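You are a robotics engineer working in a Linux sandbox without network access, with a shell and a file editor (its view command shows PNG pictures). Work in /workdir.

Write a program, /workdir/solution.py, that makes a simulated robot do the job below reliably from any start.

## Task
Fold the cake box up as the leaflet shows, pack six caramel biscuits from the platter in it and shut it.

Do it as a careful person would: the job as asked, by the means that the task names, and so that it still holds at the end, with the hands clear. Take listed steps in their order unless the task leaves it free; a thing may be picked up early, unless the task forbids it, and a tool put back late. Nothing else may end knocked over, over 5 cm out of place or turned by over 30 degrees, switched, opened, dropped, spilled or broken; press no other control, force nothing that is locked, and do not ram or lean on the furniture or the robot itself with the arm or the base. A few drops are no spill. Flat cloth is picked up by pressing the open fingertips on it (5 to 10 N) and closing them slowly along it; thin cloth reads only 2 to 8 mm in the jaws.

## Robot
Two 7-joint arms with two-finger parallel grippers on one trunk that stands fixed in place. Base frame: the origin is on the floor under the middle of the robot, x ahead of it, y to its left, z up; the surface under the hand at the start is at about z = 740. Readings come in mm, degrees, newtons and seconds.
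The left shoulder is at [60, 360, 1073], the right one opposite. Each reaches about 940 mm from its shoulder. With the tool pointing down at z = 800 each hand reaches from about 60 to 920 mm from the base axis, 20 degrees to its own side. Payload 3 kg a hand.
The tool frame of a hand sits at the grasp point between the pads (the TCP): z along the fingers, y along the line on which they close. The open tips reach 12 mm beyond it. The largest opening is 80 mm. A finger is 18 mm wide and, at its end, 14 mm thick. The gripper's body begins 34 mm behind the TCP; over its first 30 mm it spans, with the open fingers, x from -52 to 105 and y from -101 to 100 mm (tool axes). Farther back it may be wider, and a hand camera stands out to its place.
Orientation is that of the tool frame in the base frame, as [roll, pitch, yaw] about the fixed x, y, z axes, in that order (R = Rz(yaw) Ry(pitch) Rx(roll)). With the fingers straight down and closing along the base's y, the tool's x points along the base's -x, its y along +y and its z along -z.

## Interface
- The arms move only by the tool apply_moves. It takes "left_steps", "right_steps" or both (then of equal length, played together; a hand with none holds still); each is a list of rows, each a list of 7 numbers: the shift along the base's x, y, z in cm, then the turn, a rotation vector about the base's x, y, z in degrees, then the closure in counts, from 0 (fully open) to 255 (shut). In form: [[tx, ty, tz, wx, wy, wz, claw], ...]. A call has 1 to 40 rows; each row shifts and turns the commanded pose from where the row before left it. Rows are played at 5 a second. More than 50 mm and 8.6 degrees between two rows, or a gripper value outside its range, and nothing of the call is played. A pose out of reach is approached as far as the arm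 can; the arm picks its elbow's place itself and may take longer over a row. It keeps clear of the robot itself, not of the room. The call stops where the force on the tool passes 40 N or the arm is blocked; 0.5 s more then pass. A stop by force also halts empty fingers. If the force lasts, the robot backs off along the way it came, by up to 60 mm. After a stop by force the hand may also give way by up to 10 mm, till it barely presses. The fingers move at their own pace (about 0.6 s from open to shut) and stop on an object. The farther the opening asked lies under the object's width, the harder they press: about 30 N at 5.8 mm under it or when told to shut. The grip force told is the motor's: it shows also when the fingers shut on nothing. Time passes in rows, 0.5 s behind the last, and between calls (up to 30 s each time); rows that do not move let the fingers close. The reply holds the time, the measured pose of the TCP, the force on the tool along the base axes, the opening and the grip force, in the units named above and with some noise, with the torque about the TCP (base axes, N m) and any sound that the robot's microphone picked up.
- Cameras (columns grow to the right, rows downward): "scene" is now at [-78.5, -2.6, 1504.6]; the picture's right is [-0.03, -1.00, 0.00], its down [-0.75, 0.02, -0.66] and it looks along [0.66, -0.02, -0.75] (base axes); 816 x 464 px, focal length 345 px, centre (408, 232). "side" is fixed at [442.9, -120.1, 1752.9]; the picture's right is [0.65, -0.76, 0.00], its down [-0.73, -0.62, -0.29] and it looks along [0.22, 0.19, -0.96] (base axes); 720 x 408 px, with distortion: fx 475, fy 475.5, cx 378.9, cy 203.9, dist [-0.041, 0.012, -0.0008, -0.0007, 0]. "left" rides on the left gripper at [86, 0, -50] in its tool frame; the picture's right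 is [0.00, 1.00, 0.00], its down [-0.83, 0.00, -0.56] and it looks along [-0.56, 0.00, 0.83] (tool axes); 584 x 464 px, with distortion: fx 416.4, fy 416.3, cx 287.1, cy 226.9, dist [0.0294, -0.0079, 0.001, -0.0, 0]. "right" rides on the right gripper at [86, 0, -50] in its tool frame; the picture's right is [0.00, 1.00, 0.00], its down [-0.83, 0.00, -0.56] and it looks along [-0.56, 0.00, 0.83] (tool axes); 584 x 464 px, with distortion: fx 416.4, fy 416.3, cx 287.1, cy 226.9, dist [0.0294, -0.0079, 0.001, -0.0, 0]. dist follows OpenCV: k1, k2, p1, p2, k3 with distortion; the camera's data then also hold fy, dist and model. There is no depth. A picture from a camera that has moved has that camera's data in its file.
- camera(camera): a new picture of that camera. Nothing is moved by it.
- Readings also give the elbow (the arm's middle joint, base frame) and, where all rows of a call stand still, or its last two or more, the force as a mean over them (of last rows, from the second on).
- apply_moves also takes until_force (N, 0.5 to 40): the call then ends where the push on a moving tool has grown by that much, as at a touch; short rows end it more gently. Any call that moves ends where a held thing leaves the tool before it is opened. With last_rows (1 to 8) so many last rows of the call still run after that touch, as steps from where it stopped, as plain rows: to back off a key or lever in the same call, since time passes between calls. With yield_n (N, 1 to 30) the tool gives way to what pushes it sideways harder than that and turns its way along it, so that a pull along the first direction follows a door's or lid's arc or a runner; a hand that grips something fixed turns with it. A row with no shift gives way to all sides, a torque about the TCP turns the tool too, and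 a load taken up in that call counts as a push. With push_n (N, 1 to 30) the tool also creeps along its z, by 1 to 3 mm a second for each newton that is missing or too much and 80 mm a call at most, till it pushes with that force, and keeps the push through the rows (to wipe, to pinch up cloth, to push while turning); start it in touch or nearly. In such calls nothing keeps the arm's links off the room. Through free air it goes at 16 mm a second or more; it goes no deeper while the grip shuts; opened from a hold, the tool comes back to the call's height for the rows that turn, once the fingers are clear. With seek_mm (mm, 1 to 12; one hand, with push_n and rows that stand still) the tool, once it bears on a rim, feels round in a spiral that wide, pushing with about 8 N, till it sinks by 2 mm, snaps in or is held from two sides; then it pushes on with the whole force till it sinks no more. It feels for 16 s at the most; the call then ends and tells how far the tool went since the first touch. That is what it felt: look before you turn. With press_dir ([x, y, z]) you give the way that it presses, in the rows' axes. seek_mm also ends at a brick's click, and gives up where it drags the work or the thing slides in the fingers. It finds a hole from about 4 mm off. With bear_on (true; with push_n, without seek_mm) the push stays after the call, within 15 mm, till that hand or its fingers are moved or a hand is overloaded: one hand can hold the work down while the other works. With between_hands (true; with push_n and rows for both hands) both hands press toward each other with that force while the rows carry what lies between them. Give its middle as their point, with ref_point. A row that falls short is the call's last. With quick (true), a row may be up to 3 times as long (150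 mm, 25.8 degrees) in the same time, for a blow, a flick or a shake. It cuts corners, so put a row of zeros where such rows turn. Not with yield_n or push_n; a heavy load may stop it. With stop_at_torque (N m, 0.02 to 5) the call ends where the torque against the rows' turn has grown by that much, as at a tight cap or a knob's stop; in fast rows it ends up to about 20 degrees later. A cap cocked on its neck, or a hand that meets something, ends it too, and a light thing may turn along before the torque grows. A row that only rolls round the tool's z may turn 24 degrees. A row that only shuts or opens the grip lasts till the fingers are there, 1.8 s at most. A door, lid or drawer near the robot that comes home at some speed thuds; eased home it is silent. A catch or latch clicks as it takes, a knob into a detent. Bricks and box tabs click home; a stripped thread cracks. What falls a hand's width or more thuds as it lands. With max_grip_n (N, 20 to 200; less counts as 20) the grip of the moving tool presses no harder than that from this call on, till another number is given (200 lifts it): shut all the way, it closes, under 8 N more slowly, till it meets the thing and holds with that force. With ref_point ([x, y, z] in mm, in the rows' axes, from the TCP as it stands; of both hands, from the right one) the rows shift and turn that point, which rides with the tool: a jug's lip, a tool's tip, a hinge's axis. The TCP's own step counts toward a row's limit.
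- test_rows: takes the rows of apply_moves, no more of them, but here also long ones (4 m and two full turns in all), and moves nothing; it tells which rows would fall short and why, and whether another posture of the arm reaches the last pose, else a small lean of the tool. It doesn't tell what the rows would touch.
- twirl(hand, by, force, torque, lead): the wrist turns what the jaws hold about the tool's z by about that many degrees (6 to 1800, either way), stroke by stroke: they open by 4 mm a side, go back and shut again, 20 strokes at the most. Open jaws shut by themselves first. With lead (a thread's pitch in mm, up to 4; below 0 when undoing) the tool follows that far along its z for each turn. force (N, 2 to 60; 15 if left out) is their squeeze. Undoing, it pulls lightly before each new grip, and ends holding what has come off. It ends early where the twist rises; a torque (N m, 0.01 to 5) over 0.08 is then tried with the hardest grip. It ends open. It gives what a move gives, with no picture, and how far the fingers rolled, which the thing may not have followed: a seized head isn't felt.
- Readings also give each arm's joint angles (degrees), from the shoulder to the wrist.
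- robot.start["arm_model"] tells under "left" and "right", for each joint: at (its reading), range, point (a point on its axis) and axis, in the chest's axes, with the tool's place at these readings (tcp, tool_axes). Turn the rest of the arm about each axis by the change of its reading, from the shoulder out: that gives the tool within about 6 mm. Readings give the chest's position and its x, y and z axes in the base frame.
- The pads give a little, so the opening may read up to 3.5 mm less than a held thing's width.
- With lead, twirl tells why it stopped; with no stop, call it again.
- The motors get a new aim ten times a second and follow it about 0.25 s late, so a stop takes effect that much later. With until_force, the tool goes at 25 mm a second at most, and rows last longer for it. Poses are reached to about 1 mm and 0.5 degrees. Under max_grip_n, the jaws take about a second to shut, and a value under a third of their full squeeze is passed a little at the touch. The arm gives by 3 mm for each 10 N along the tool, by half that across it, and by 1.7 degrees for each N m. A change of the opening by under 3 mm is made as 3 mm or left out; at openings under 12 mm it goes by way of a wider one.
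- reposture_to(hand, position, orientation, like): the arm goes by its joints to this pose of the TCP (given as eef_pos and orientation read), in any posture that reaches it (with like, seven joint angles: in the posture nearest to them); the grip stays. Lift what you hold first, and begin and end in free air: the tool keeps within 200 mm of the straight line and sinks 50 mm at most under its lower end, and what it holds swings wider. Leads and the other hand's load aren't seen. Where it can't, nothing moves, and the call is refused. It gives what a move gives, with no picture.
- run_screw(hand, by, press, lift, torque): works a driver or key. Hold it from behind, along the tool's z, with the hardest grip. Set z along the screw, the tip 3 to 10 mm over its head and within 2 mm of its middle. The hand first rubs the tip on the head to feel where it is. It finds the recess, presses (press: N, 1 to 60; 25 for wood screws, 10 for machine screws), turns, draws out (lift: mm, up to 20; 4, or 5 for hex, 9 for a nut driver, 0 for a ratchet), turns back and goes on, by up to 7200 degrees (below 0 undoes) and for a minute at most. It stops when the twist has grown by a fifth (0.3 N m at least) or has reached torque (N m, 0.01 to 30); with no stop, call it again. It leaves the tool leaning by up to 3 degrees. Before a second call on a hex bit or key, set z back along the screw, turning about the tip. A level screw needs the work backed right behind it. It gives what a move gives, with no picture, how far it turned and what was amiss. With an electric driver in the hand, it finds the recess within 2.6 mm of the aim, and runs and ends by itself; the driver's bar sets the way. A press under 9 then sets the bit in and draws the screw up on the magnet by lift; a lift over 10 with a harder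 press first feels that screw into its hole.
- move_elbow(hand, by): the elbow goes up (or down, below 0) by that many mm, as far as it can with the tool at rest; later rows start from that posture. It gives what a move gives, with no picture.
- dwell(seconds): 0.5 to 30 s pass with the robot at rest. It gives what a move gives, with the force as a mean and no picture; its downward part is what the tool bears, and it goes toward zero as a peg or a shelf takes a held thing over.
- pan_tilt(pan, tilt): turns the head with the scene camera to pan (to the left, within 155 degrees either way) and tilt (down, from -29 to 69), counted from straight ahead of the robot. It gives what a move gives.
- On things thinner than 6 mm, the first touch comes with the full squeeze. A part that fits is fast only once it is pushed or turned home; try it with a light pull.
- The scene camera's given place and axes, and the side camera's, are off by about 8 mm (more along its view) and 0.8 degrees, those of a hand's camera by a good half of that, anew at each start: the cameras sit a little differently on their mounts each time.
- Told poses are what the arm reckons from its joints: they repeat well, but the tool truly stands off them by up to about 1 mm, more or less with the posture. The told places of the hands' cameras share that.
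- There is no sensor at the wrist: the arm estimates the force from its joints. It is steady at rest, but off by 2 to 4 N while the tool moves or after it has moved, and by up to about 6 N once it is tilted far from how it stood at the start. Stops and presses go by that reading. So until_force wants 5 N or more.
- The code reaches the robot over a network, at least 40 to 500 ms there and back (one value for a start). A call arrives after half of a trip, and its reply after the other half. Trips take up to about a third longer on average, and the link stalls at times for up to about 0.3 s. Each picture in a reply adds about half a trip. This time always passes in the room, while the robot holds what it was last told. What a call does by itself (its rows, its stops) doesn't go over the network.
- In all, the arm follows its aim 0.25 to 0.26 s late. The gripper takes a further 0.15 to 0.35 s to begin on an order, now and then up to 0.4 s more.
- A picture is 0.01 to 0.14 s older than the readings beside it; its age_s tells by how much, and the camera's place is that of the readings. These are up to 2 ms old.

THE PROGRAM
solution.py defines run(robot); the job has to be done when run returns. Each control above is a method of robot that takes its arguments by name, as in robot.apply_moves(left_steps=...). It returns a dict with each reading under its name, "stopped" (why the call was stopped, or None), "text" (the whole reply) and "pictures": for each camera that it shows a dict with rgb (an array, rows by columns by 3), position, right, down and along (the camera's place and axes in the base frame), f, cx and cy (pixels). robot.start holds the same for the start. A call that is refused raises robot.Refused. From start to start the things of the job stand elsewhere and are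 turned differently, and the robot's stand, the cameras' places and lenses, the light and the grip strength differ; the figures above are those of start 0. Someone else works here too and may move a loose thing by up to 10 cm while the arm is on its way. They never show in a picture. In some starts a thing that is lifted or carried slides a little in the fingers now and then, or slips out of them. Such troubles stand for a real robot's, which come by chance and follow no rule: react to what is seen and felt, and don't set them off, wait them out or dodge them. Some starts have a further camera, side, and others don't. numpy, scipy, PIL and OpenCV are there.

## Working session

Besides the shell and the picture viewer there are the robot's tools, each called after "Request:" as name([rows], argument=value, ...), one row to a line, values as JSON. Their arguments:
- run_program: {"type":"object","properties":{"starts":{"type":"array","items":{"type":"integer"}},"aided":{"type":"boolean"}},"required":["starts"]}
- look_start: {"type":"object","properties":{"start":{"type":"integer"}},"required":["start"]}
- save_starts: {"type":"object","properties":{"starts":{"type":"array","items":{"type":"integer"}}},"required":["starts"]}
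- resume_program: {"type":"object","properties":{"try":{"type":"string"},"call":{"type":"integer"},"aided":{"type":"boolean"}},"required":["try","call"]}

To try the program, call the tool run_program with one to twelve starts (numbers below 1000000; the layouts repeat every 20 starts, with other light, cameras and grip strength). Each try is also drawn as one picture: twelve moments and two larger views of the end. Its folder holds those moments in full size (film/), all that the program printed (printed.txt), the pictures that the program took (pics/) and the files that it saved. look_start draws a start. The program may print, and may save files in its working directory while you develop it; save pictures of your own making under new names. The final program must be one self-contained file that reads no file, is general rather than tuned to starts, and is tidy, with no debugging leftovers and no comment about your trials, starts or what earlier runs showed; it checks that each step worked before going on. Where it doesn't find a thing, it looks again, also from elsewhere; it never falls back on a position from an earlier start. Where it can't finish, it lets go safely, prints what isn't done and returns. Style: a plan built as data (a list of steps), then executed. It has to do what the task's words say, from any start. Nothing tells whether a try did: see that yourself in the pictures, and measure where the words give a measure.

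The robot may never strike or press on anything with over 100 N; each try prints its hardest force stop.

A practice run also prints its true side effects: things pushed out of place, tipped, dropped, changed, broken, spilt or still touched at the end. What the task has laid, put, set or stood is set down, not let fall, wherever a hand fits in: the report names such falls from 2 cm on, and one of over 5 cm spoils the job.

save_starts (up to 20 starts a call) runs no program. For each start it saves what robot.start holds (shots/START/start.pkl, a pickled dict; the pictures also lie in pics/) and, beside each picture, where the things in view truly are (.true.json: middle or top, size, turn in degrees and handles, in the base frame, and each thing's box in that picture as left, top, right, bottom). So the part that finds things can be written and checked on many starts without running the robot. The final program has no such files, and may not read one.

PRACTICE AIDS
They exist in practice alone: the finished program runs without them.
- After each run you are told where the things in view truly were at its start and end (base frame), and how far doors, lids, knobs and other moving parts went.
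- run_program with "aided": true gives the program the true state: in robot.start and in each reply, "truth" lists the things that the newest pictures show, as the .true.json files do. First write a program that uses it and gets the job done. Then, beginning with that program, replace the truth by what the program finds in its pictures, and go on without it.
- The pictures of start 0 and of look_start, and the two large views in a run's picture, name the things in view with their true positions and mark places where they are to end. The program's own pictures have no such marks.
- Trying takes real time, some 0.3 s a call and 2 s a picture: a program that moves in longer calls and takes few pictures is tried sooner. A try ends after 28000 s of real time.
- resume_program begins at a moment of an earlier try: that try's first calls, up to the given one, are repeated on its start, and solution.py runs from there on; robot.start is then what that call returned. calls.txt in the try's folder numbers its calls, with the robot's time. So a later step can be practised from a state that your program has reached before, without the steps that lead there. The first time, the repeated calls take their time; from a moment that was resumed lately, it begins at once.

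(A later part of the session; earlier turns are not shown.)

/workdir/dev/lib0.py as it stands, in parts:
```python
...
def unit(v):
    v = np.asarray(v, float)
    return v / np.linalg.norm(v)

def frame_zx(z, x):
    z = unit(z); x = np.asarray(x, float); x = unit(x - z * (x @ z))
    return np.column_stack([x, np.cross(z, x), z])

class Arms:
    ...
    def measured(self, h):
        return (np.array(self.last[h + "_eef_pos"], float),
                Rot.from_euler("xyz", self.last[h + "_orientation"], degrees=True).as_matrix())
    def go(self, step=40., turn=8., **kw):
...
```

View /workdir/v/leaf.png

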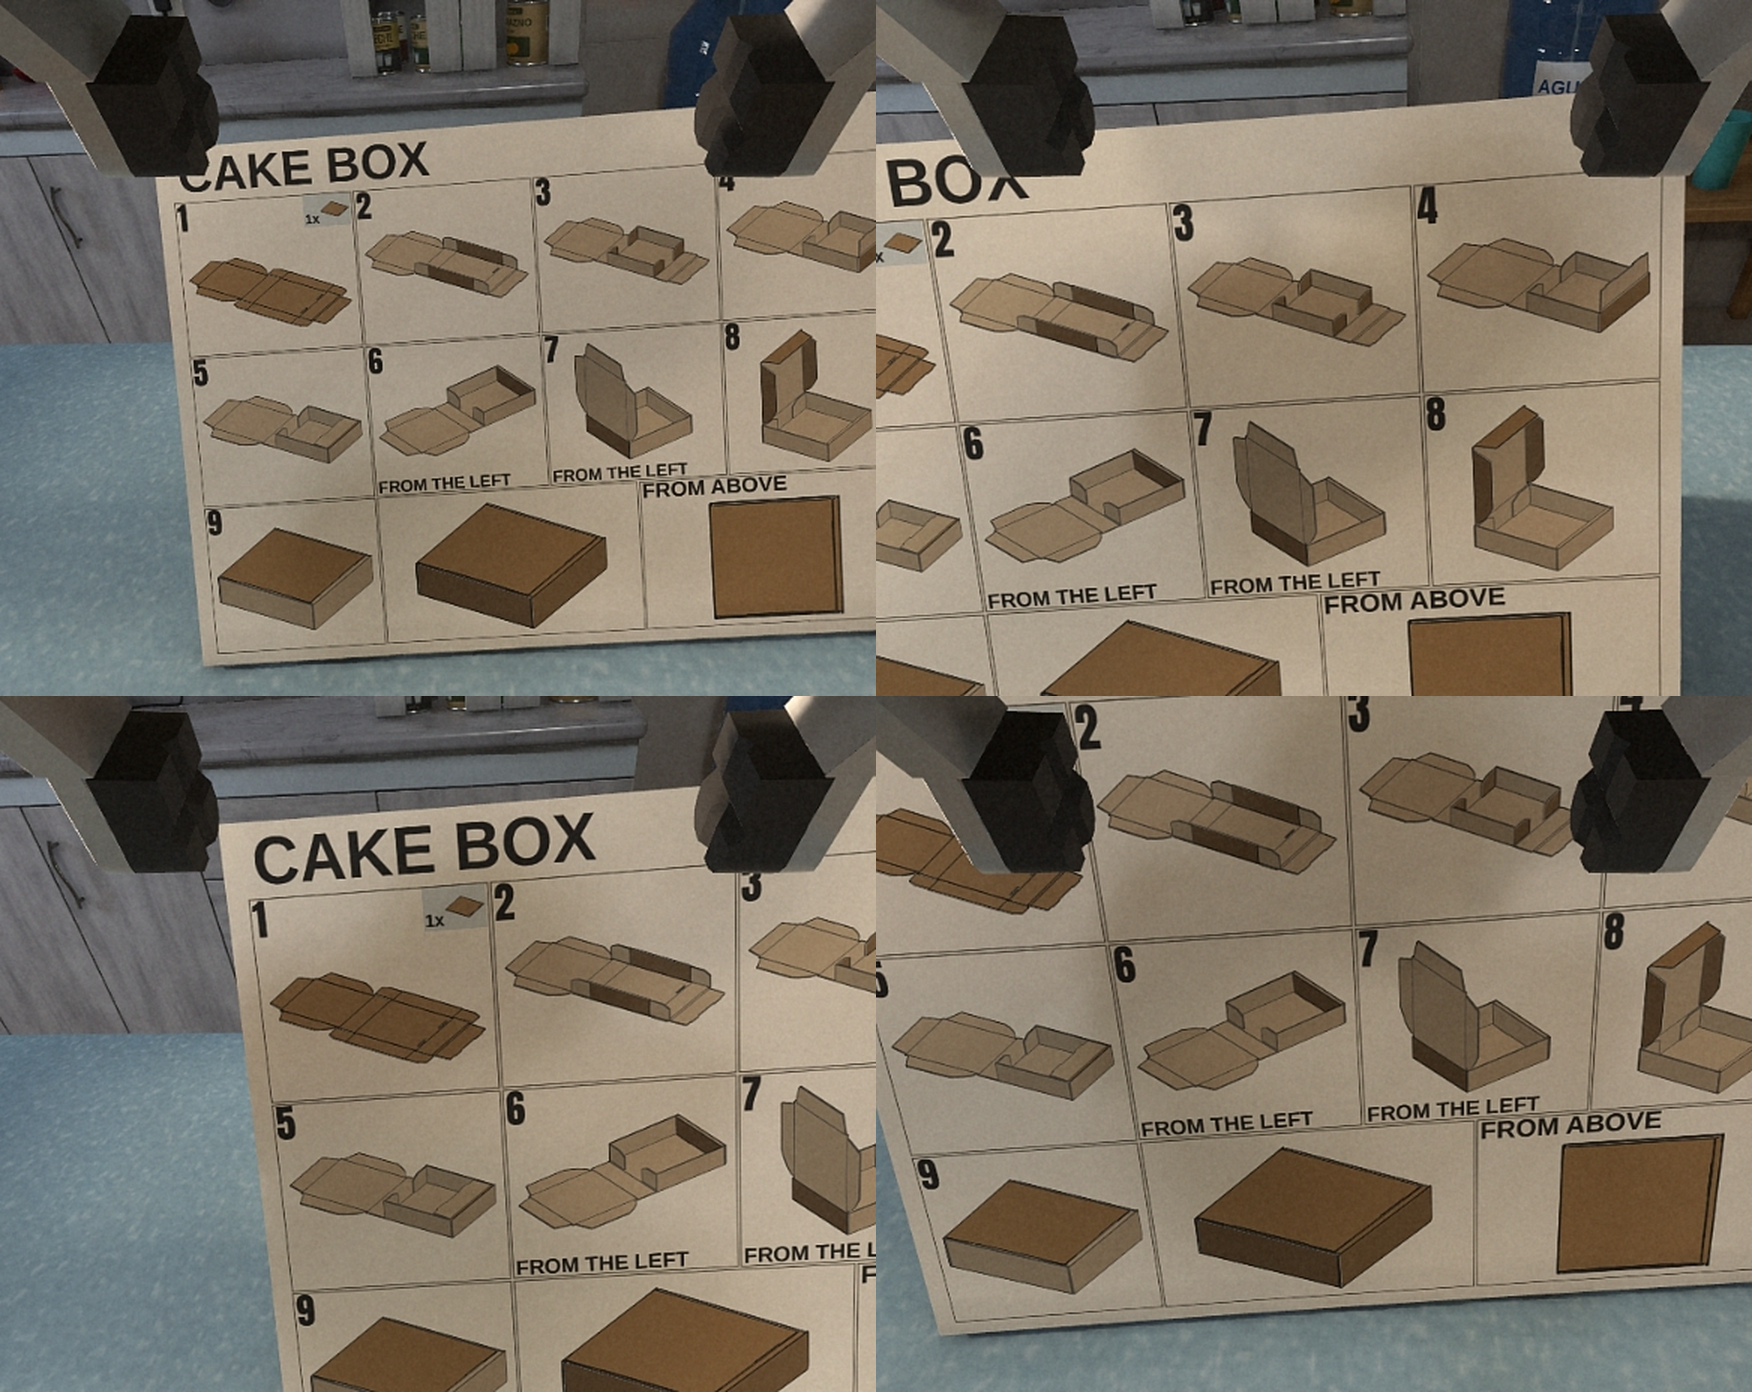

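View /workdir/v/blank.png

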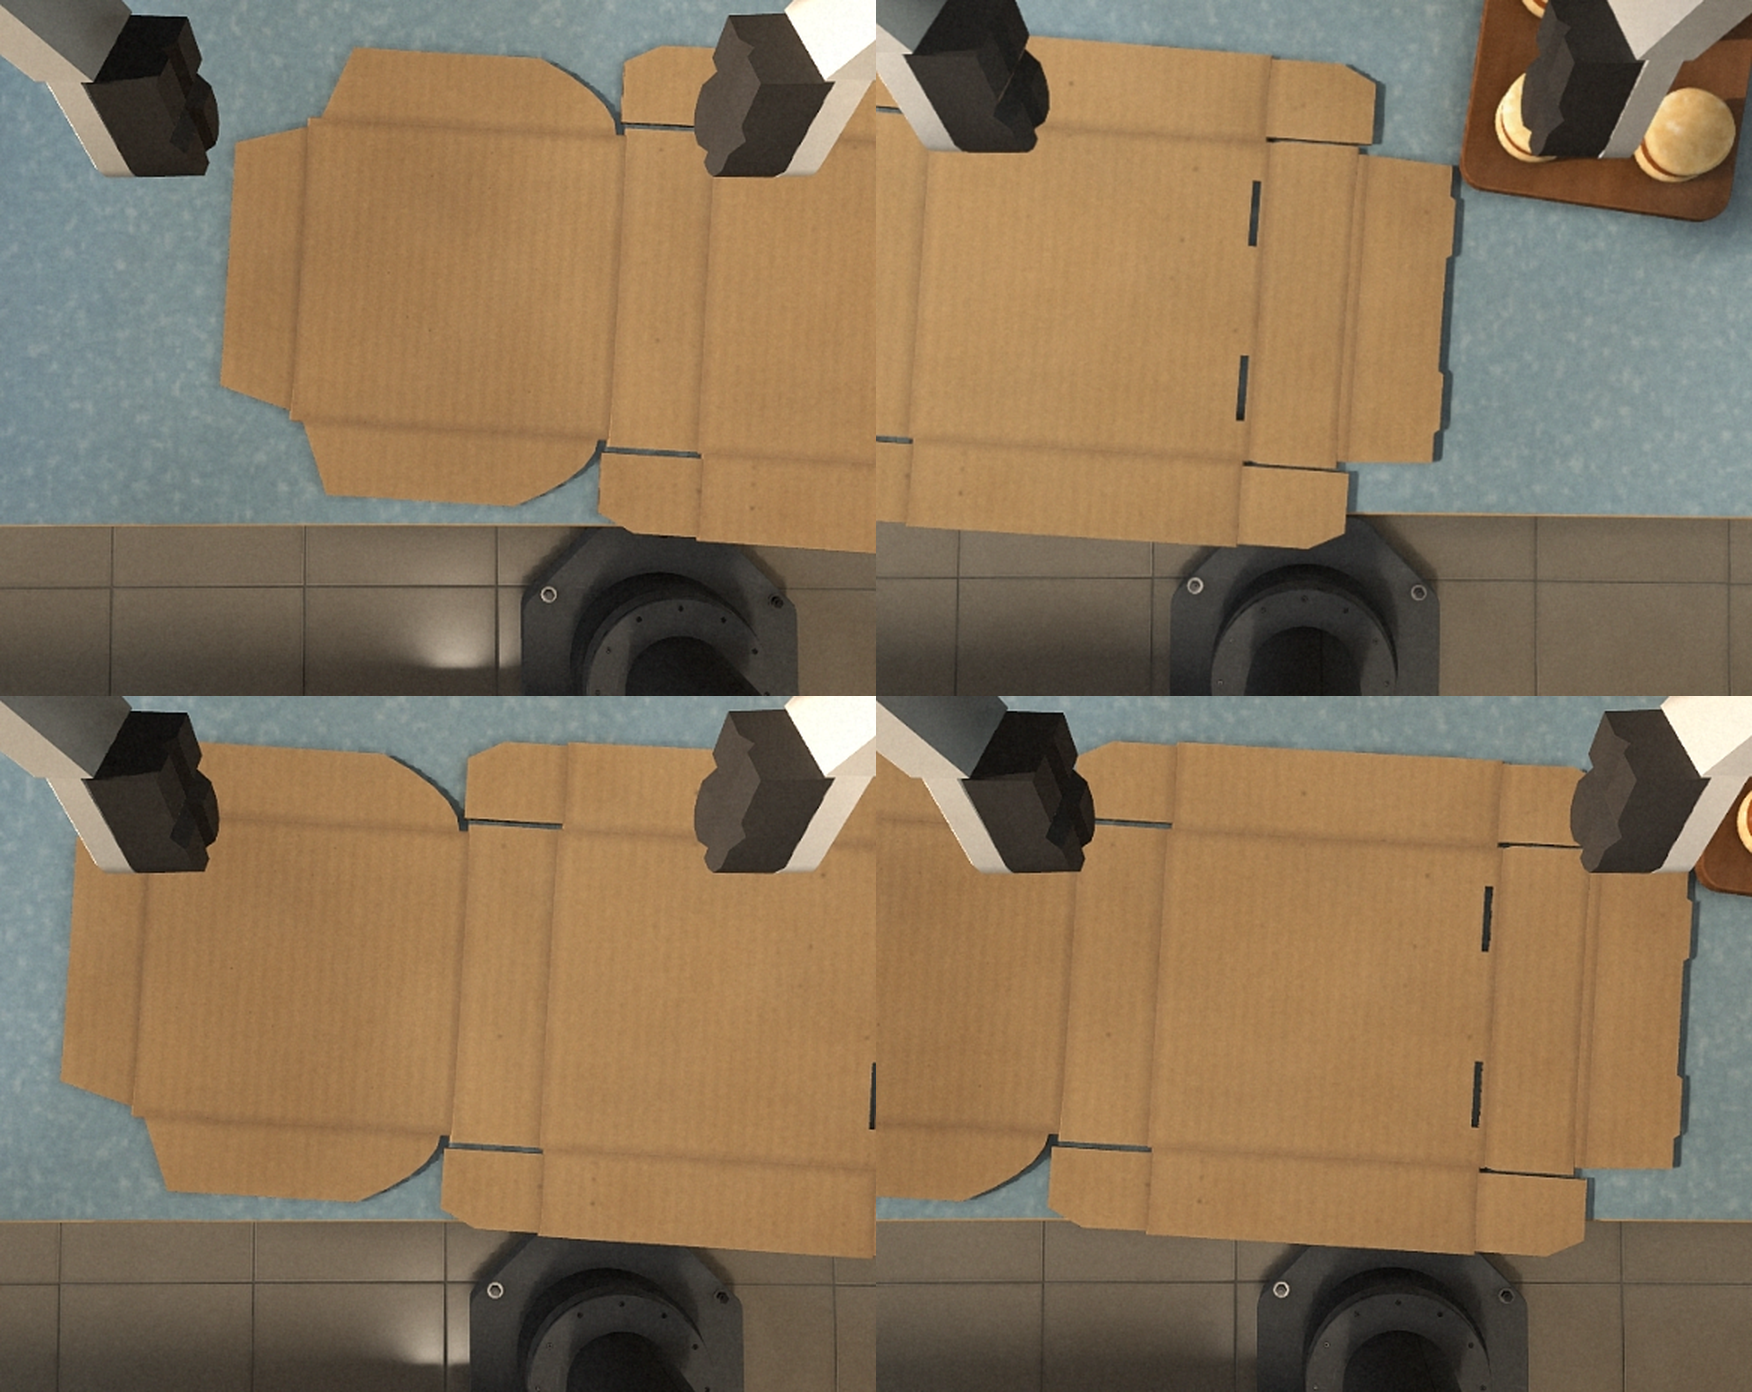

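```bash
cd /workdir; cat > dev/vis.py <<'E'
import numpy as np, cv2, pickle, json
def project(pic, P):
    d = np.asarray(P, float) - pic["position"]
    z = d @ pic["along"]; x = d @ pic["right"] / z; y = d @ pic["down"] / z
    if "dist" in pic:
        k1, k2, p1, p2, k3 = pic["dist"]
        r2 = x * x + y * y; g = 1 + k1 * r2 + k2 * r2 ** 2 + k3 * r2 ** 3
        x, y = x * g + 2 * p1 * x * y + p2 * (r2 + 2 * x * x), y * g + p1 * (r2 + 2 * y * y) + 2 * p2 * x * y
    return np.stack([pic["f"] * x + pic["cx"], pic.get("fy", pic["f"]) * y + pic["cy"]], -1)
def ortho(pic, origin, ex, ey, w, h, s):
    u, v = np.meshgrid(np.arange(int(w * s)) / s, np.arange(int(h * s)) / s)
    P = np.asarray(origin) + u[..., None] * np.asarray(ex) + v[..., None] * np.asarray(ey)
    q = project(pic, P).astype(np.float32)
    return cv2.remap(pic["rgb"], q[..., 0], q[..., 1], cv2.INTER_CUBIC)
E
python3 - <<'E'
import sys; sys.path.insert(0,'dev')
from vis import *
s=pickle.load(open('runs/002_start0/shots.pkl','rb'))
a=np.radians(-3.45); X=np.array([np.cos(a),np.sin(a),0]); Y=np.array([-np.sin(a),np.cos(a),0]); c=np.array([527,110.,743])
S=5
for k,name,y0,w in ((4,'lid',390,330),(7,'base',160,370)):
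    im=ortho(s[k],c+X*150+Y*y0,-Y,-X,w,300,S).copy()
    for y in range(-210,400,10):
        u=int((y0-y)*S); cv2.line(im,(u,0),(u,12),(255,255,255),1); 
        if y%20==0: cv2.putText(im,str(y),(u-12,28),0,0.45,(255,255,255),1)
        for x in range(-150,151,10):
            cv2.circle(im,(u,int((150-x)*S)),1,(255,255,255) if (x%50 or y%50) else (255,0,0),-1)
    for x in range(-140,141,20): cv2.putText(im,str(x),(0,int((150-x)*S)+4),0,0.45,(255,255,255),1)
    cv2.imwrite(f'v/o_{name}.png',im[...,::-1])
E
python3 - <<'E'
import json,glob,numpy as np,collections
D=collections.defaultdict(list)
for i in range(20):
    T={}
    for f in glob.glob(f'/workdir/shots/{i}/pics/*.true.json'):
        for t in json.load(open(f))['things']: T[t['name']]=t
    b=T['cake box']; c=np.array(b['centre']); 
    ax=[t for n,t in T.items() if n in('cake box back wall',)]
    a=np.radians(b['yaw'])
    R=np.array([[np.cos(a),-np.sin(a),0],[np.sin(a),np.cos(a),0],[0,0,1]])
    for n,t in T.items():
        if 'pivot' in t:
            D[n].append(np.r_[(np.array(t['centre'])-c)@R,(np.array(t['pivot'])-c)@R,np.array(t['axis'])@R,(np.array(t.get('handles',[c])[0])-c)@R])
np.set_printoptions(precision=1,suppress=True,linewidth=200)
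for n,v in sorted(D.items()): print(n,len(v),np.mean(v,0))
E
```

```text
cake box back wall 19 [ -0.  119.2   0.   -0.   94.6   0.    1.   -0.    0.    0.    0.    0. ]
cake box front wall 18 [   0.1 -119.3    0.     0.1  -94.7    0.    -1.    -0.     0.     0.     0.     0. ]
cake box inner wall 10 [  -0.1 -174.7    0.    -0.2 -150.4    0.    -1.    -0.     0.    -0.3 -190.7    0. ]
cake box left back ear 9 [-113.7  118.7    0.  -114.7   91.1    0.     1.    -0.     0.  -104.   139.8    0. ]
cake box left front ear 10 [-114.3 -120.5    0.  -115.   -91.     0.    -1.     0.     0.  -104.6 -143.2    0. ]
cake box left lid wing 2 [-104.   236.8    0.   -84.9  233.3    0.     0.     1.     0.  -117.9  248.2    0. ]
cake box left side 16 [-114.1   -0.     0.   -89.4   -0.     0.     0.     1.     0.     0.     0.     0. ]
cake box lid 2 [  0.4 233.7   0.    0.2 144.1   0.    1.   -0.    0.    0.    0.    0. ]
cake box right back ear 10 [113.7 119.    0.  114.6  91.6   0.    1.    0.    0.  109.4 139.8   0. ]
cake box right front ear 10 [ 114.5 -120.1    0.   115.2  -90.7    0.    -1.    -0.     0.   110.3 -142.6    0. ]
cake box right lid wing 1 [105.8 235.9   0.   86.9 232.9   0.   -0.   -1.    0.  120.3 246.6   0. ]
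cake box right side 18 [114.1   0.    0.   89.4  -0.    0.    0.   -1.    0.    0.    0.    0. ]
cake box wall top 14 [  -0.2 -147.2    0.    -0.2 -143.4    0.    -1.     0.     0.     0.     0.     0. ]
```

View /workdir/v/o_lid.png

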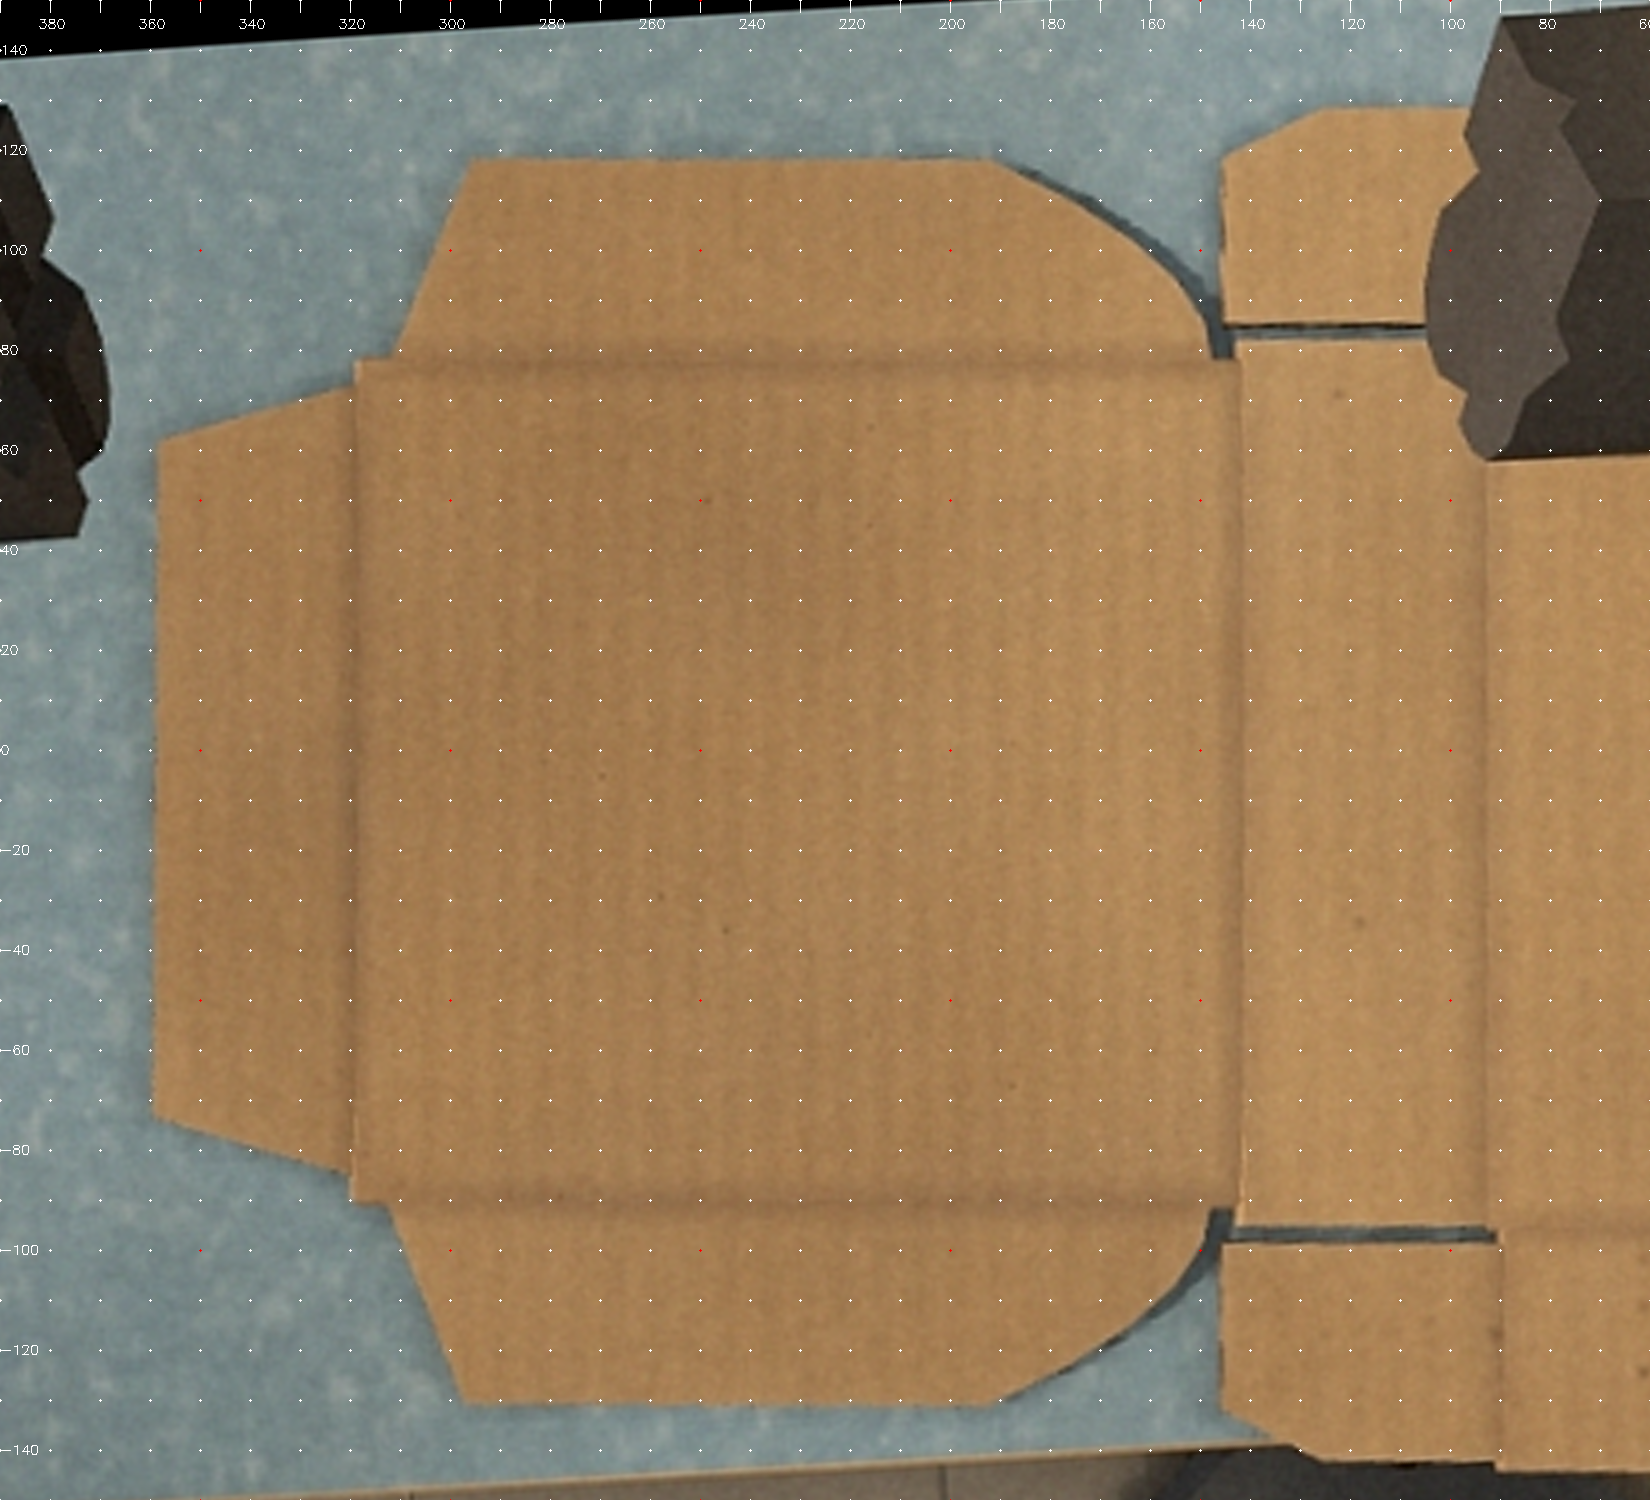

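View /workdir/v/o_base.png

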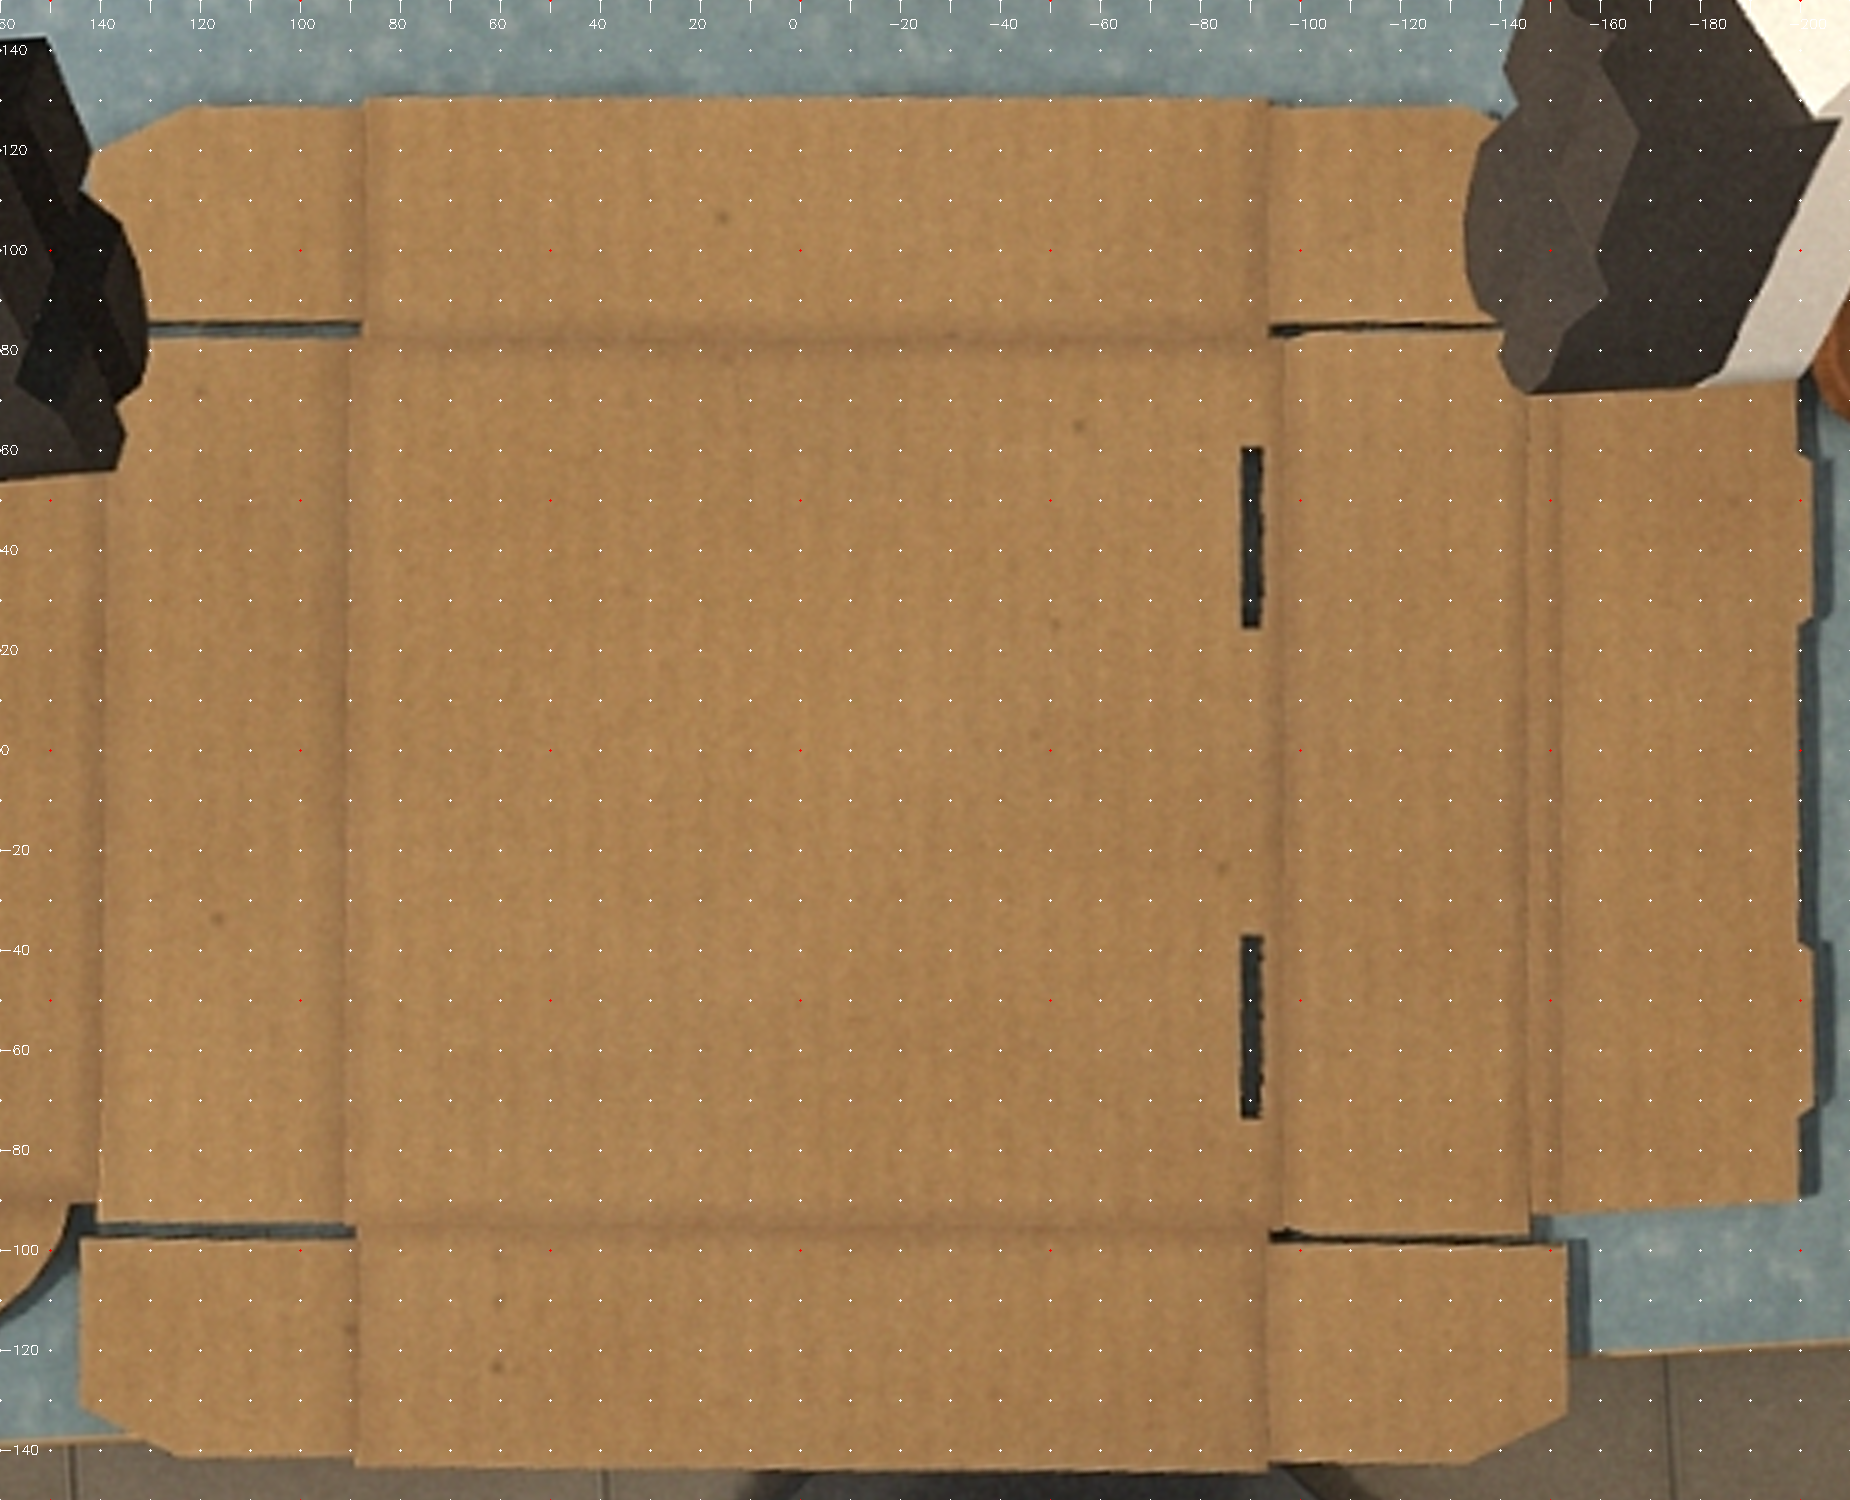

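```bash
cd /workdir; pip list 2>/dev/null | head -30; cat dev/lib0.py > solution.py; cat >> solution.py <<'E'

def cam_pose(at, along, down):
    along = unit(along); down = np.asarray(down, float); down = unit(down - along * (down @ along))
    C = np.column_stack([np.cross(down, along), down, along])
    Ct = np.column_stack([[0, 1, 0], unit([-0.827, 0, -0.563]), unit([-0.563, 0, 0.827])])
    R = C @ Ct.T
    return np.asarray(at, float) - R @ np.array([86., 0, -50]), R

def run(robot):
    a = Arms(robot)
    shots = []
    def snap(c):
        r = robot.camera(camera=c); shots.append((r["pictures"][c], a.measured("right")))
    def down(deg):
        return frame_zx([0, 0, -1], [-math.cos(math.radians(deg)), -math.sin(math.radians(deg)), 0])
    a.go(left=cam_pose([560, 230, 1000], [0, -1, 0], [0, 0, 1]), right=([560, -130, 940], down(0)))
    snap("left")
    r = a.go(right=([560, -130, 940], down(90))); snap("left"); print(r["text"])
    r = a.go(right=([560, -130, 940], down(-90), 255)); snap("left"); print(r["text"])
    r = a.go(right=([560, -50, 1000], down(-90), 200)); snap("left")
    r = a.go(right=([560, -50, 1000], down(0), 200)); snap("left"); snap("right")
    r = a.go(right=([560, -50, 1000], down(0), 255)); r = a.go(right=([560, -50, 1000], down(0), 255)); snap("right"); snap("scene")
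    pickle.dump(shots, open("shots.pkl", "wb"))
E
```

```text
(no output)
```

Request:
run_program(starts=[0], aided=true)

```text
start 0: the program ran to its end; ended at 21 s after 15 calls; force stops 0; side effects: none; picture: runs/003_start0/film.png
truly, at the start (base frame, mm): cake box middle [527.0, 110.0, 741.0], turned -3.0 degrees; caramel biscuit middle [764.0, -233.0, 758.0], turned 82.0 degrees; cake box inside top [527.0, 112.0, 743.0], turned -3.0 degrees; caramel biscuit middle [775.0, -158.0, 758.0], turned 122.0 degrees; caramel biscuit middle [687.0, -223.0, 758.0], turned 162.0 degrees; caramel biscuit middle [698.0, -147.0, 758.0], turned -158.0 degrees; caramel biscuit middle [610.0, -212.0, 758.0], turned -118.0 degrees; caramel biscuit middle [621.0, -136.0, 758.0], turned -78.0 degrees; cake box right back ear middle [648.0, 222.0, 741.0], turned to 0.0 degrees (shut 90.0, open 0.0); cake box right side middle [641.0, 103.0, 741.0], turned to 0.0 degrees (shut 90.0, open 0.0); cake box right lid wing middle [645.0, 340.0, 741.0], turned to 0.0 degrees (shut 90.0, open 0.0); cake box back wall middle [534.0, 229.0, 741.0], turned to -0.0 degrees (shut 90.0, open 0.0); cake box lid middle [541.0, 343.0, 741.0], turned to 0.0 degrees (shut 90.0, open 0.0); cake box inner wall middle [516.0, -64.0, 741.0], turned to 0.0 degrees (shut 90.0, open 0.0); cake box leaflet middle [947.0, 155.0, 873.0], turned -84.0 degrees; cake box wall top middle [518.0, -37.0, 741.0], turned to -0.0 degrees (shut 90.0, open 0.0)
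truly, at the end (base frame, mm): cake box middle [527.0, 110.0, 741.0], turned -3.0 degrees; caramel biscuit middle [764.0, -233.0, 758.0], turned 82.0 degrees; cake box inside top [527.0, 112.0, 743.0], turned -3.0 degrees; caramel biscuit middle [775.0, -158.0, 758.0], turned 122.0 degrees; caramel biscuit middle [687.0, -223.0, 758.0], turned 162.0 degrees; caramel biscuit middle [698.0, -147.0, 758.0], turned -158.0 degrees; caramel biscuit middle [610.0, -212.0, 758.0], turned -118.0 degrees; caramel biscuit middle [621.0, -136.0, 758.0], turned -78.0 degrees; cake box wall top middle [518.0, -37.0, 741.0], turned to -0.0 degrees (shut 90.0, open 0.0); cake box inner wall middle [516.0, -64.0, 741.0], turned to 0.0 degrees (shut 90.0, open 0.0); cake box front wall middle [519.0, -9.0, 741.0], turned to -0.0 degrees (shut 90.0, open 0.0); cake box right front ear middle [633.0, -17.0, 741.0], turned to -0.0 degrees (shut 90.0, open 0.0); cake box left front ear middle [405.0, -3.0, 741.0], turned to -0.0 degrees (shut 90.0, open 0.0); cake box right side middle [641.0, 103.0, 741.0], turned to 0.0 degrees (shut 90.0, open 0.0); cake box back wall middle [534.0, 229.0, 741.0], turned to -0.0 degrees (shut 90.0, open 0.0); platter middle [693.0, -185.0, 744.0], turned 82.0 degrees
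truly, parts that move: cake box right back ear turns from 90 (shut) to 0 (open) degrees: 0 at the start, 0 to 0 on the way, 0 at the end; cake box right side turns from 90 (shut) to 0 (open) degrees: 0 at the start, 0 to 0 on the way, 0 at the end; cake box right lid wing turns from 90 (shut) to 0 (open) degrees: 0 at the start, 0 to 0 on the way, 0 at the end; cake box back wall turns from 90 (shut) to 0 (open) degrees: -0 at the start, -0 to -0 on the way, -0 at the end; cake box lid turns from 90 (shut) to 0 (open) degrees: 0 at the start, 0 to 0 on the way, 0 at the end; cake box inner wall turns from 90 (shut) to 0 (open) degrees: 0 at the start, 0 to 0 on the way, 0 at the end; cake box wall top turns from 90 (shut) to 0 (open) degrees: -0 at the start, -0 to -0 on the way, -0 at the end; cake box front wall turns from 90 (shut) to 0 (open) degrees: -0 at the start, -0 to -0 on the way, -0 at the end
None {'left': ([560.6, 140.2, 1043.1], [180.0, 55.7, 90.1]), 'right': ([560.3, -130.3, 939.9], [-180.0, 0.0, 179.9])}
None {'right': ([560.1, -130.0, 940.3], [180.0, -0.2, -89.7])}
time: 6.5
left_eef_pos: [560.3, 140.0, 1043.0]
left_orientation: [-179.9, 55.7, 90.2]
left_contact_force: [-0.5, 0.3, 1.0]
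left_ft_torque: [0.05, 0.21, 0.07]
left_width: 79.9
left_gripper_force: 0.0
left_joint angles: [1.9, 1.0, 8.2, 130.0, 67.8, 61.2, -121.9]
left_elbow: [147.1, 344.9, 1388.0]
right_eef_pos: [560.1, -130.0, 940.3]
right_orientation: [180.0, -0.2, -89.7]
right_contact_force: [0.3, -0.2, -0.4]
right_ft_torque: [0.06, 0.11, 0.09]
right_width: 79.9
right_gripper_force: 0.1
right_joint angles: [5.1, 11.1, 19.9, 125.9, -5.7, 43.9, -61.5]
right_elbow: [194.1, -320.0, 1367.9]
right joints allow a turn about the tool's z of: [180.0, -150.0]
chest position: [0.1, -0.0, 1073.1]
chest axes: [[1.0, 0.0, 0.0], [0.0, 1.0, 0.0], [0.0, 0.0, 1.0]]
head pan, tilt: [-1.8, 48.3]
None {'right': ([560.6, -130.1, 940.2], [179.8, 0.1, 89.8])}
time: 11.9
left_eef_pos: [560.3, 140.1, 1043.0]
left_orientation: [-179.9, 55.7, 90.2]
left_contact_force: [-0.4, 0.4, 1.0]
left_ft_torque: [0.04, 0.21, 0.07]
left_width: 79.9
left_gripper_force: 0.0
left_joint angles: [1.9, 1.0, 8.2, 130.0, 67.8, 61.2, -121.9]
left_elbow: [147.1, 344.9, 1388.0]
right_eef_pos: [560.6, -130.1, 940.2]
right_orientation: [179.8, 0.1, 89.8]
right_contact_force: [-0.5, 0.2, -0.4]
right_ft_torque: [-0.12, -0.08, 0.16]
right_width: 0.0
right_gripper_force: 23.3
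right_joint angles: [21.7, 10.4, 3.1, 126.0, -1.0, 43.4, 115.6]
right_elbow: [186.8, -305.0, 1369.2]
right joints allow a turn about the tool's z of: [0.0, -330.0]
chest position: [0.1, -0.0, 1073.1]
chest axes: [[1.0, 0.0, 0.0], [0.0, 1.0, 0.0], [0.0, 0.0, 1.0]]
head pan, tilt: [-1.8, 48.3]
None {'right': ([560.4, -50.7, 1000.4], [179.8, 0.1, 90.1])}
None {'right': ([560.2, -49.5, 1000.2], [179.9, 0.1, -180.0])}
None {'right': ([560.3, -49.6, 1000.3], [179.9, 0.1, -180.0])}
None {'right': ([560.3, -49.6, 1000.3], [179.9, 0.1, -180.0])}
```

```bash
cd /workdir; python3 - <<'E'
import sys; sys.path.insert(0,'dev')
from vis import *
s=pickle.load(open('runs/003_start0/shots.pkl','rb'))
ims=[]
for k,(ax,S,w,h,top) in zip((0,1,3,4),((0,2.5,330,280,-200),(1,2.5,330,280,-200),(1,7,118,100,-75),(0,7,118,100,-75))):
    pic,(p,R)=s[k]
    e=R[:,ax]
    im=ortho(pic,p-e*w/2+R[:,2]*top,e,R[:,2],w,h,S).copy()
    for u in range(-160,161,10):
        for z in range(-200,81,10):
            cv2.circle(im,(int((u+w/2)*S),int((z-top)*S)),1,(0,255,0) if (u%50 or z%50) else (255,0,0),-1)
    ims.append(im[:700,:825])
cv2.imwrite('v/hand.png',np.vstack([np.hstack(ims[:2]),np.hstack(ims[2:])])[...,::-1])
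cv2.imwrite('v/hand2.png',np.vstack([np.hstack([s[2][0]['rgb'],s[5][0]['rgb'],s[6][0]['rgb']])])[...,::-1])
E
```

```text
(no output)
```

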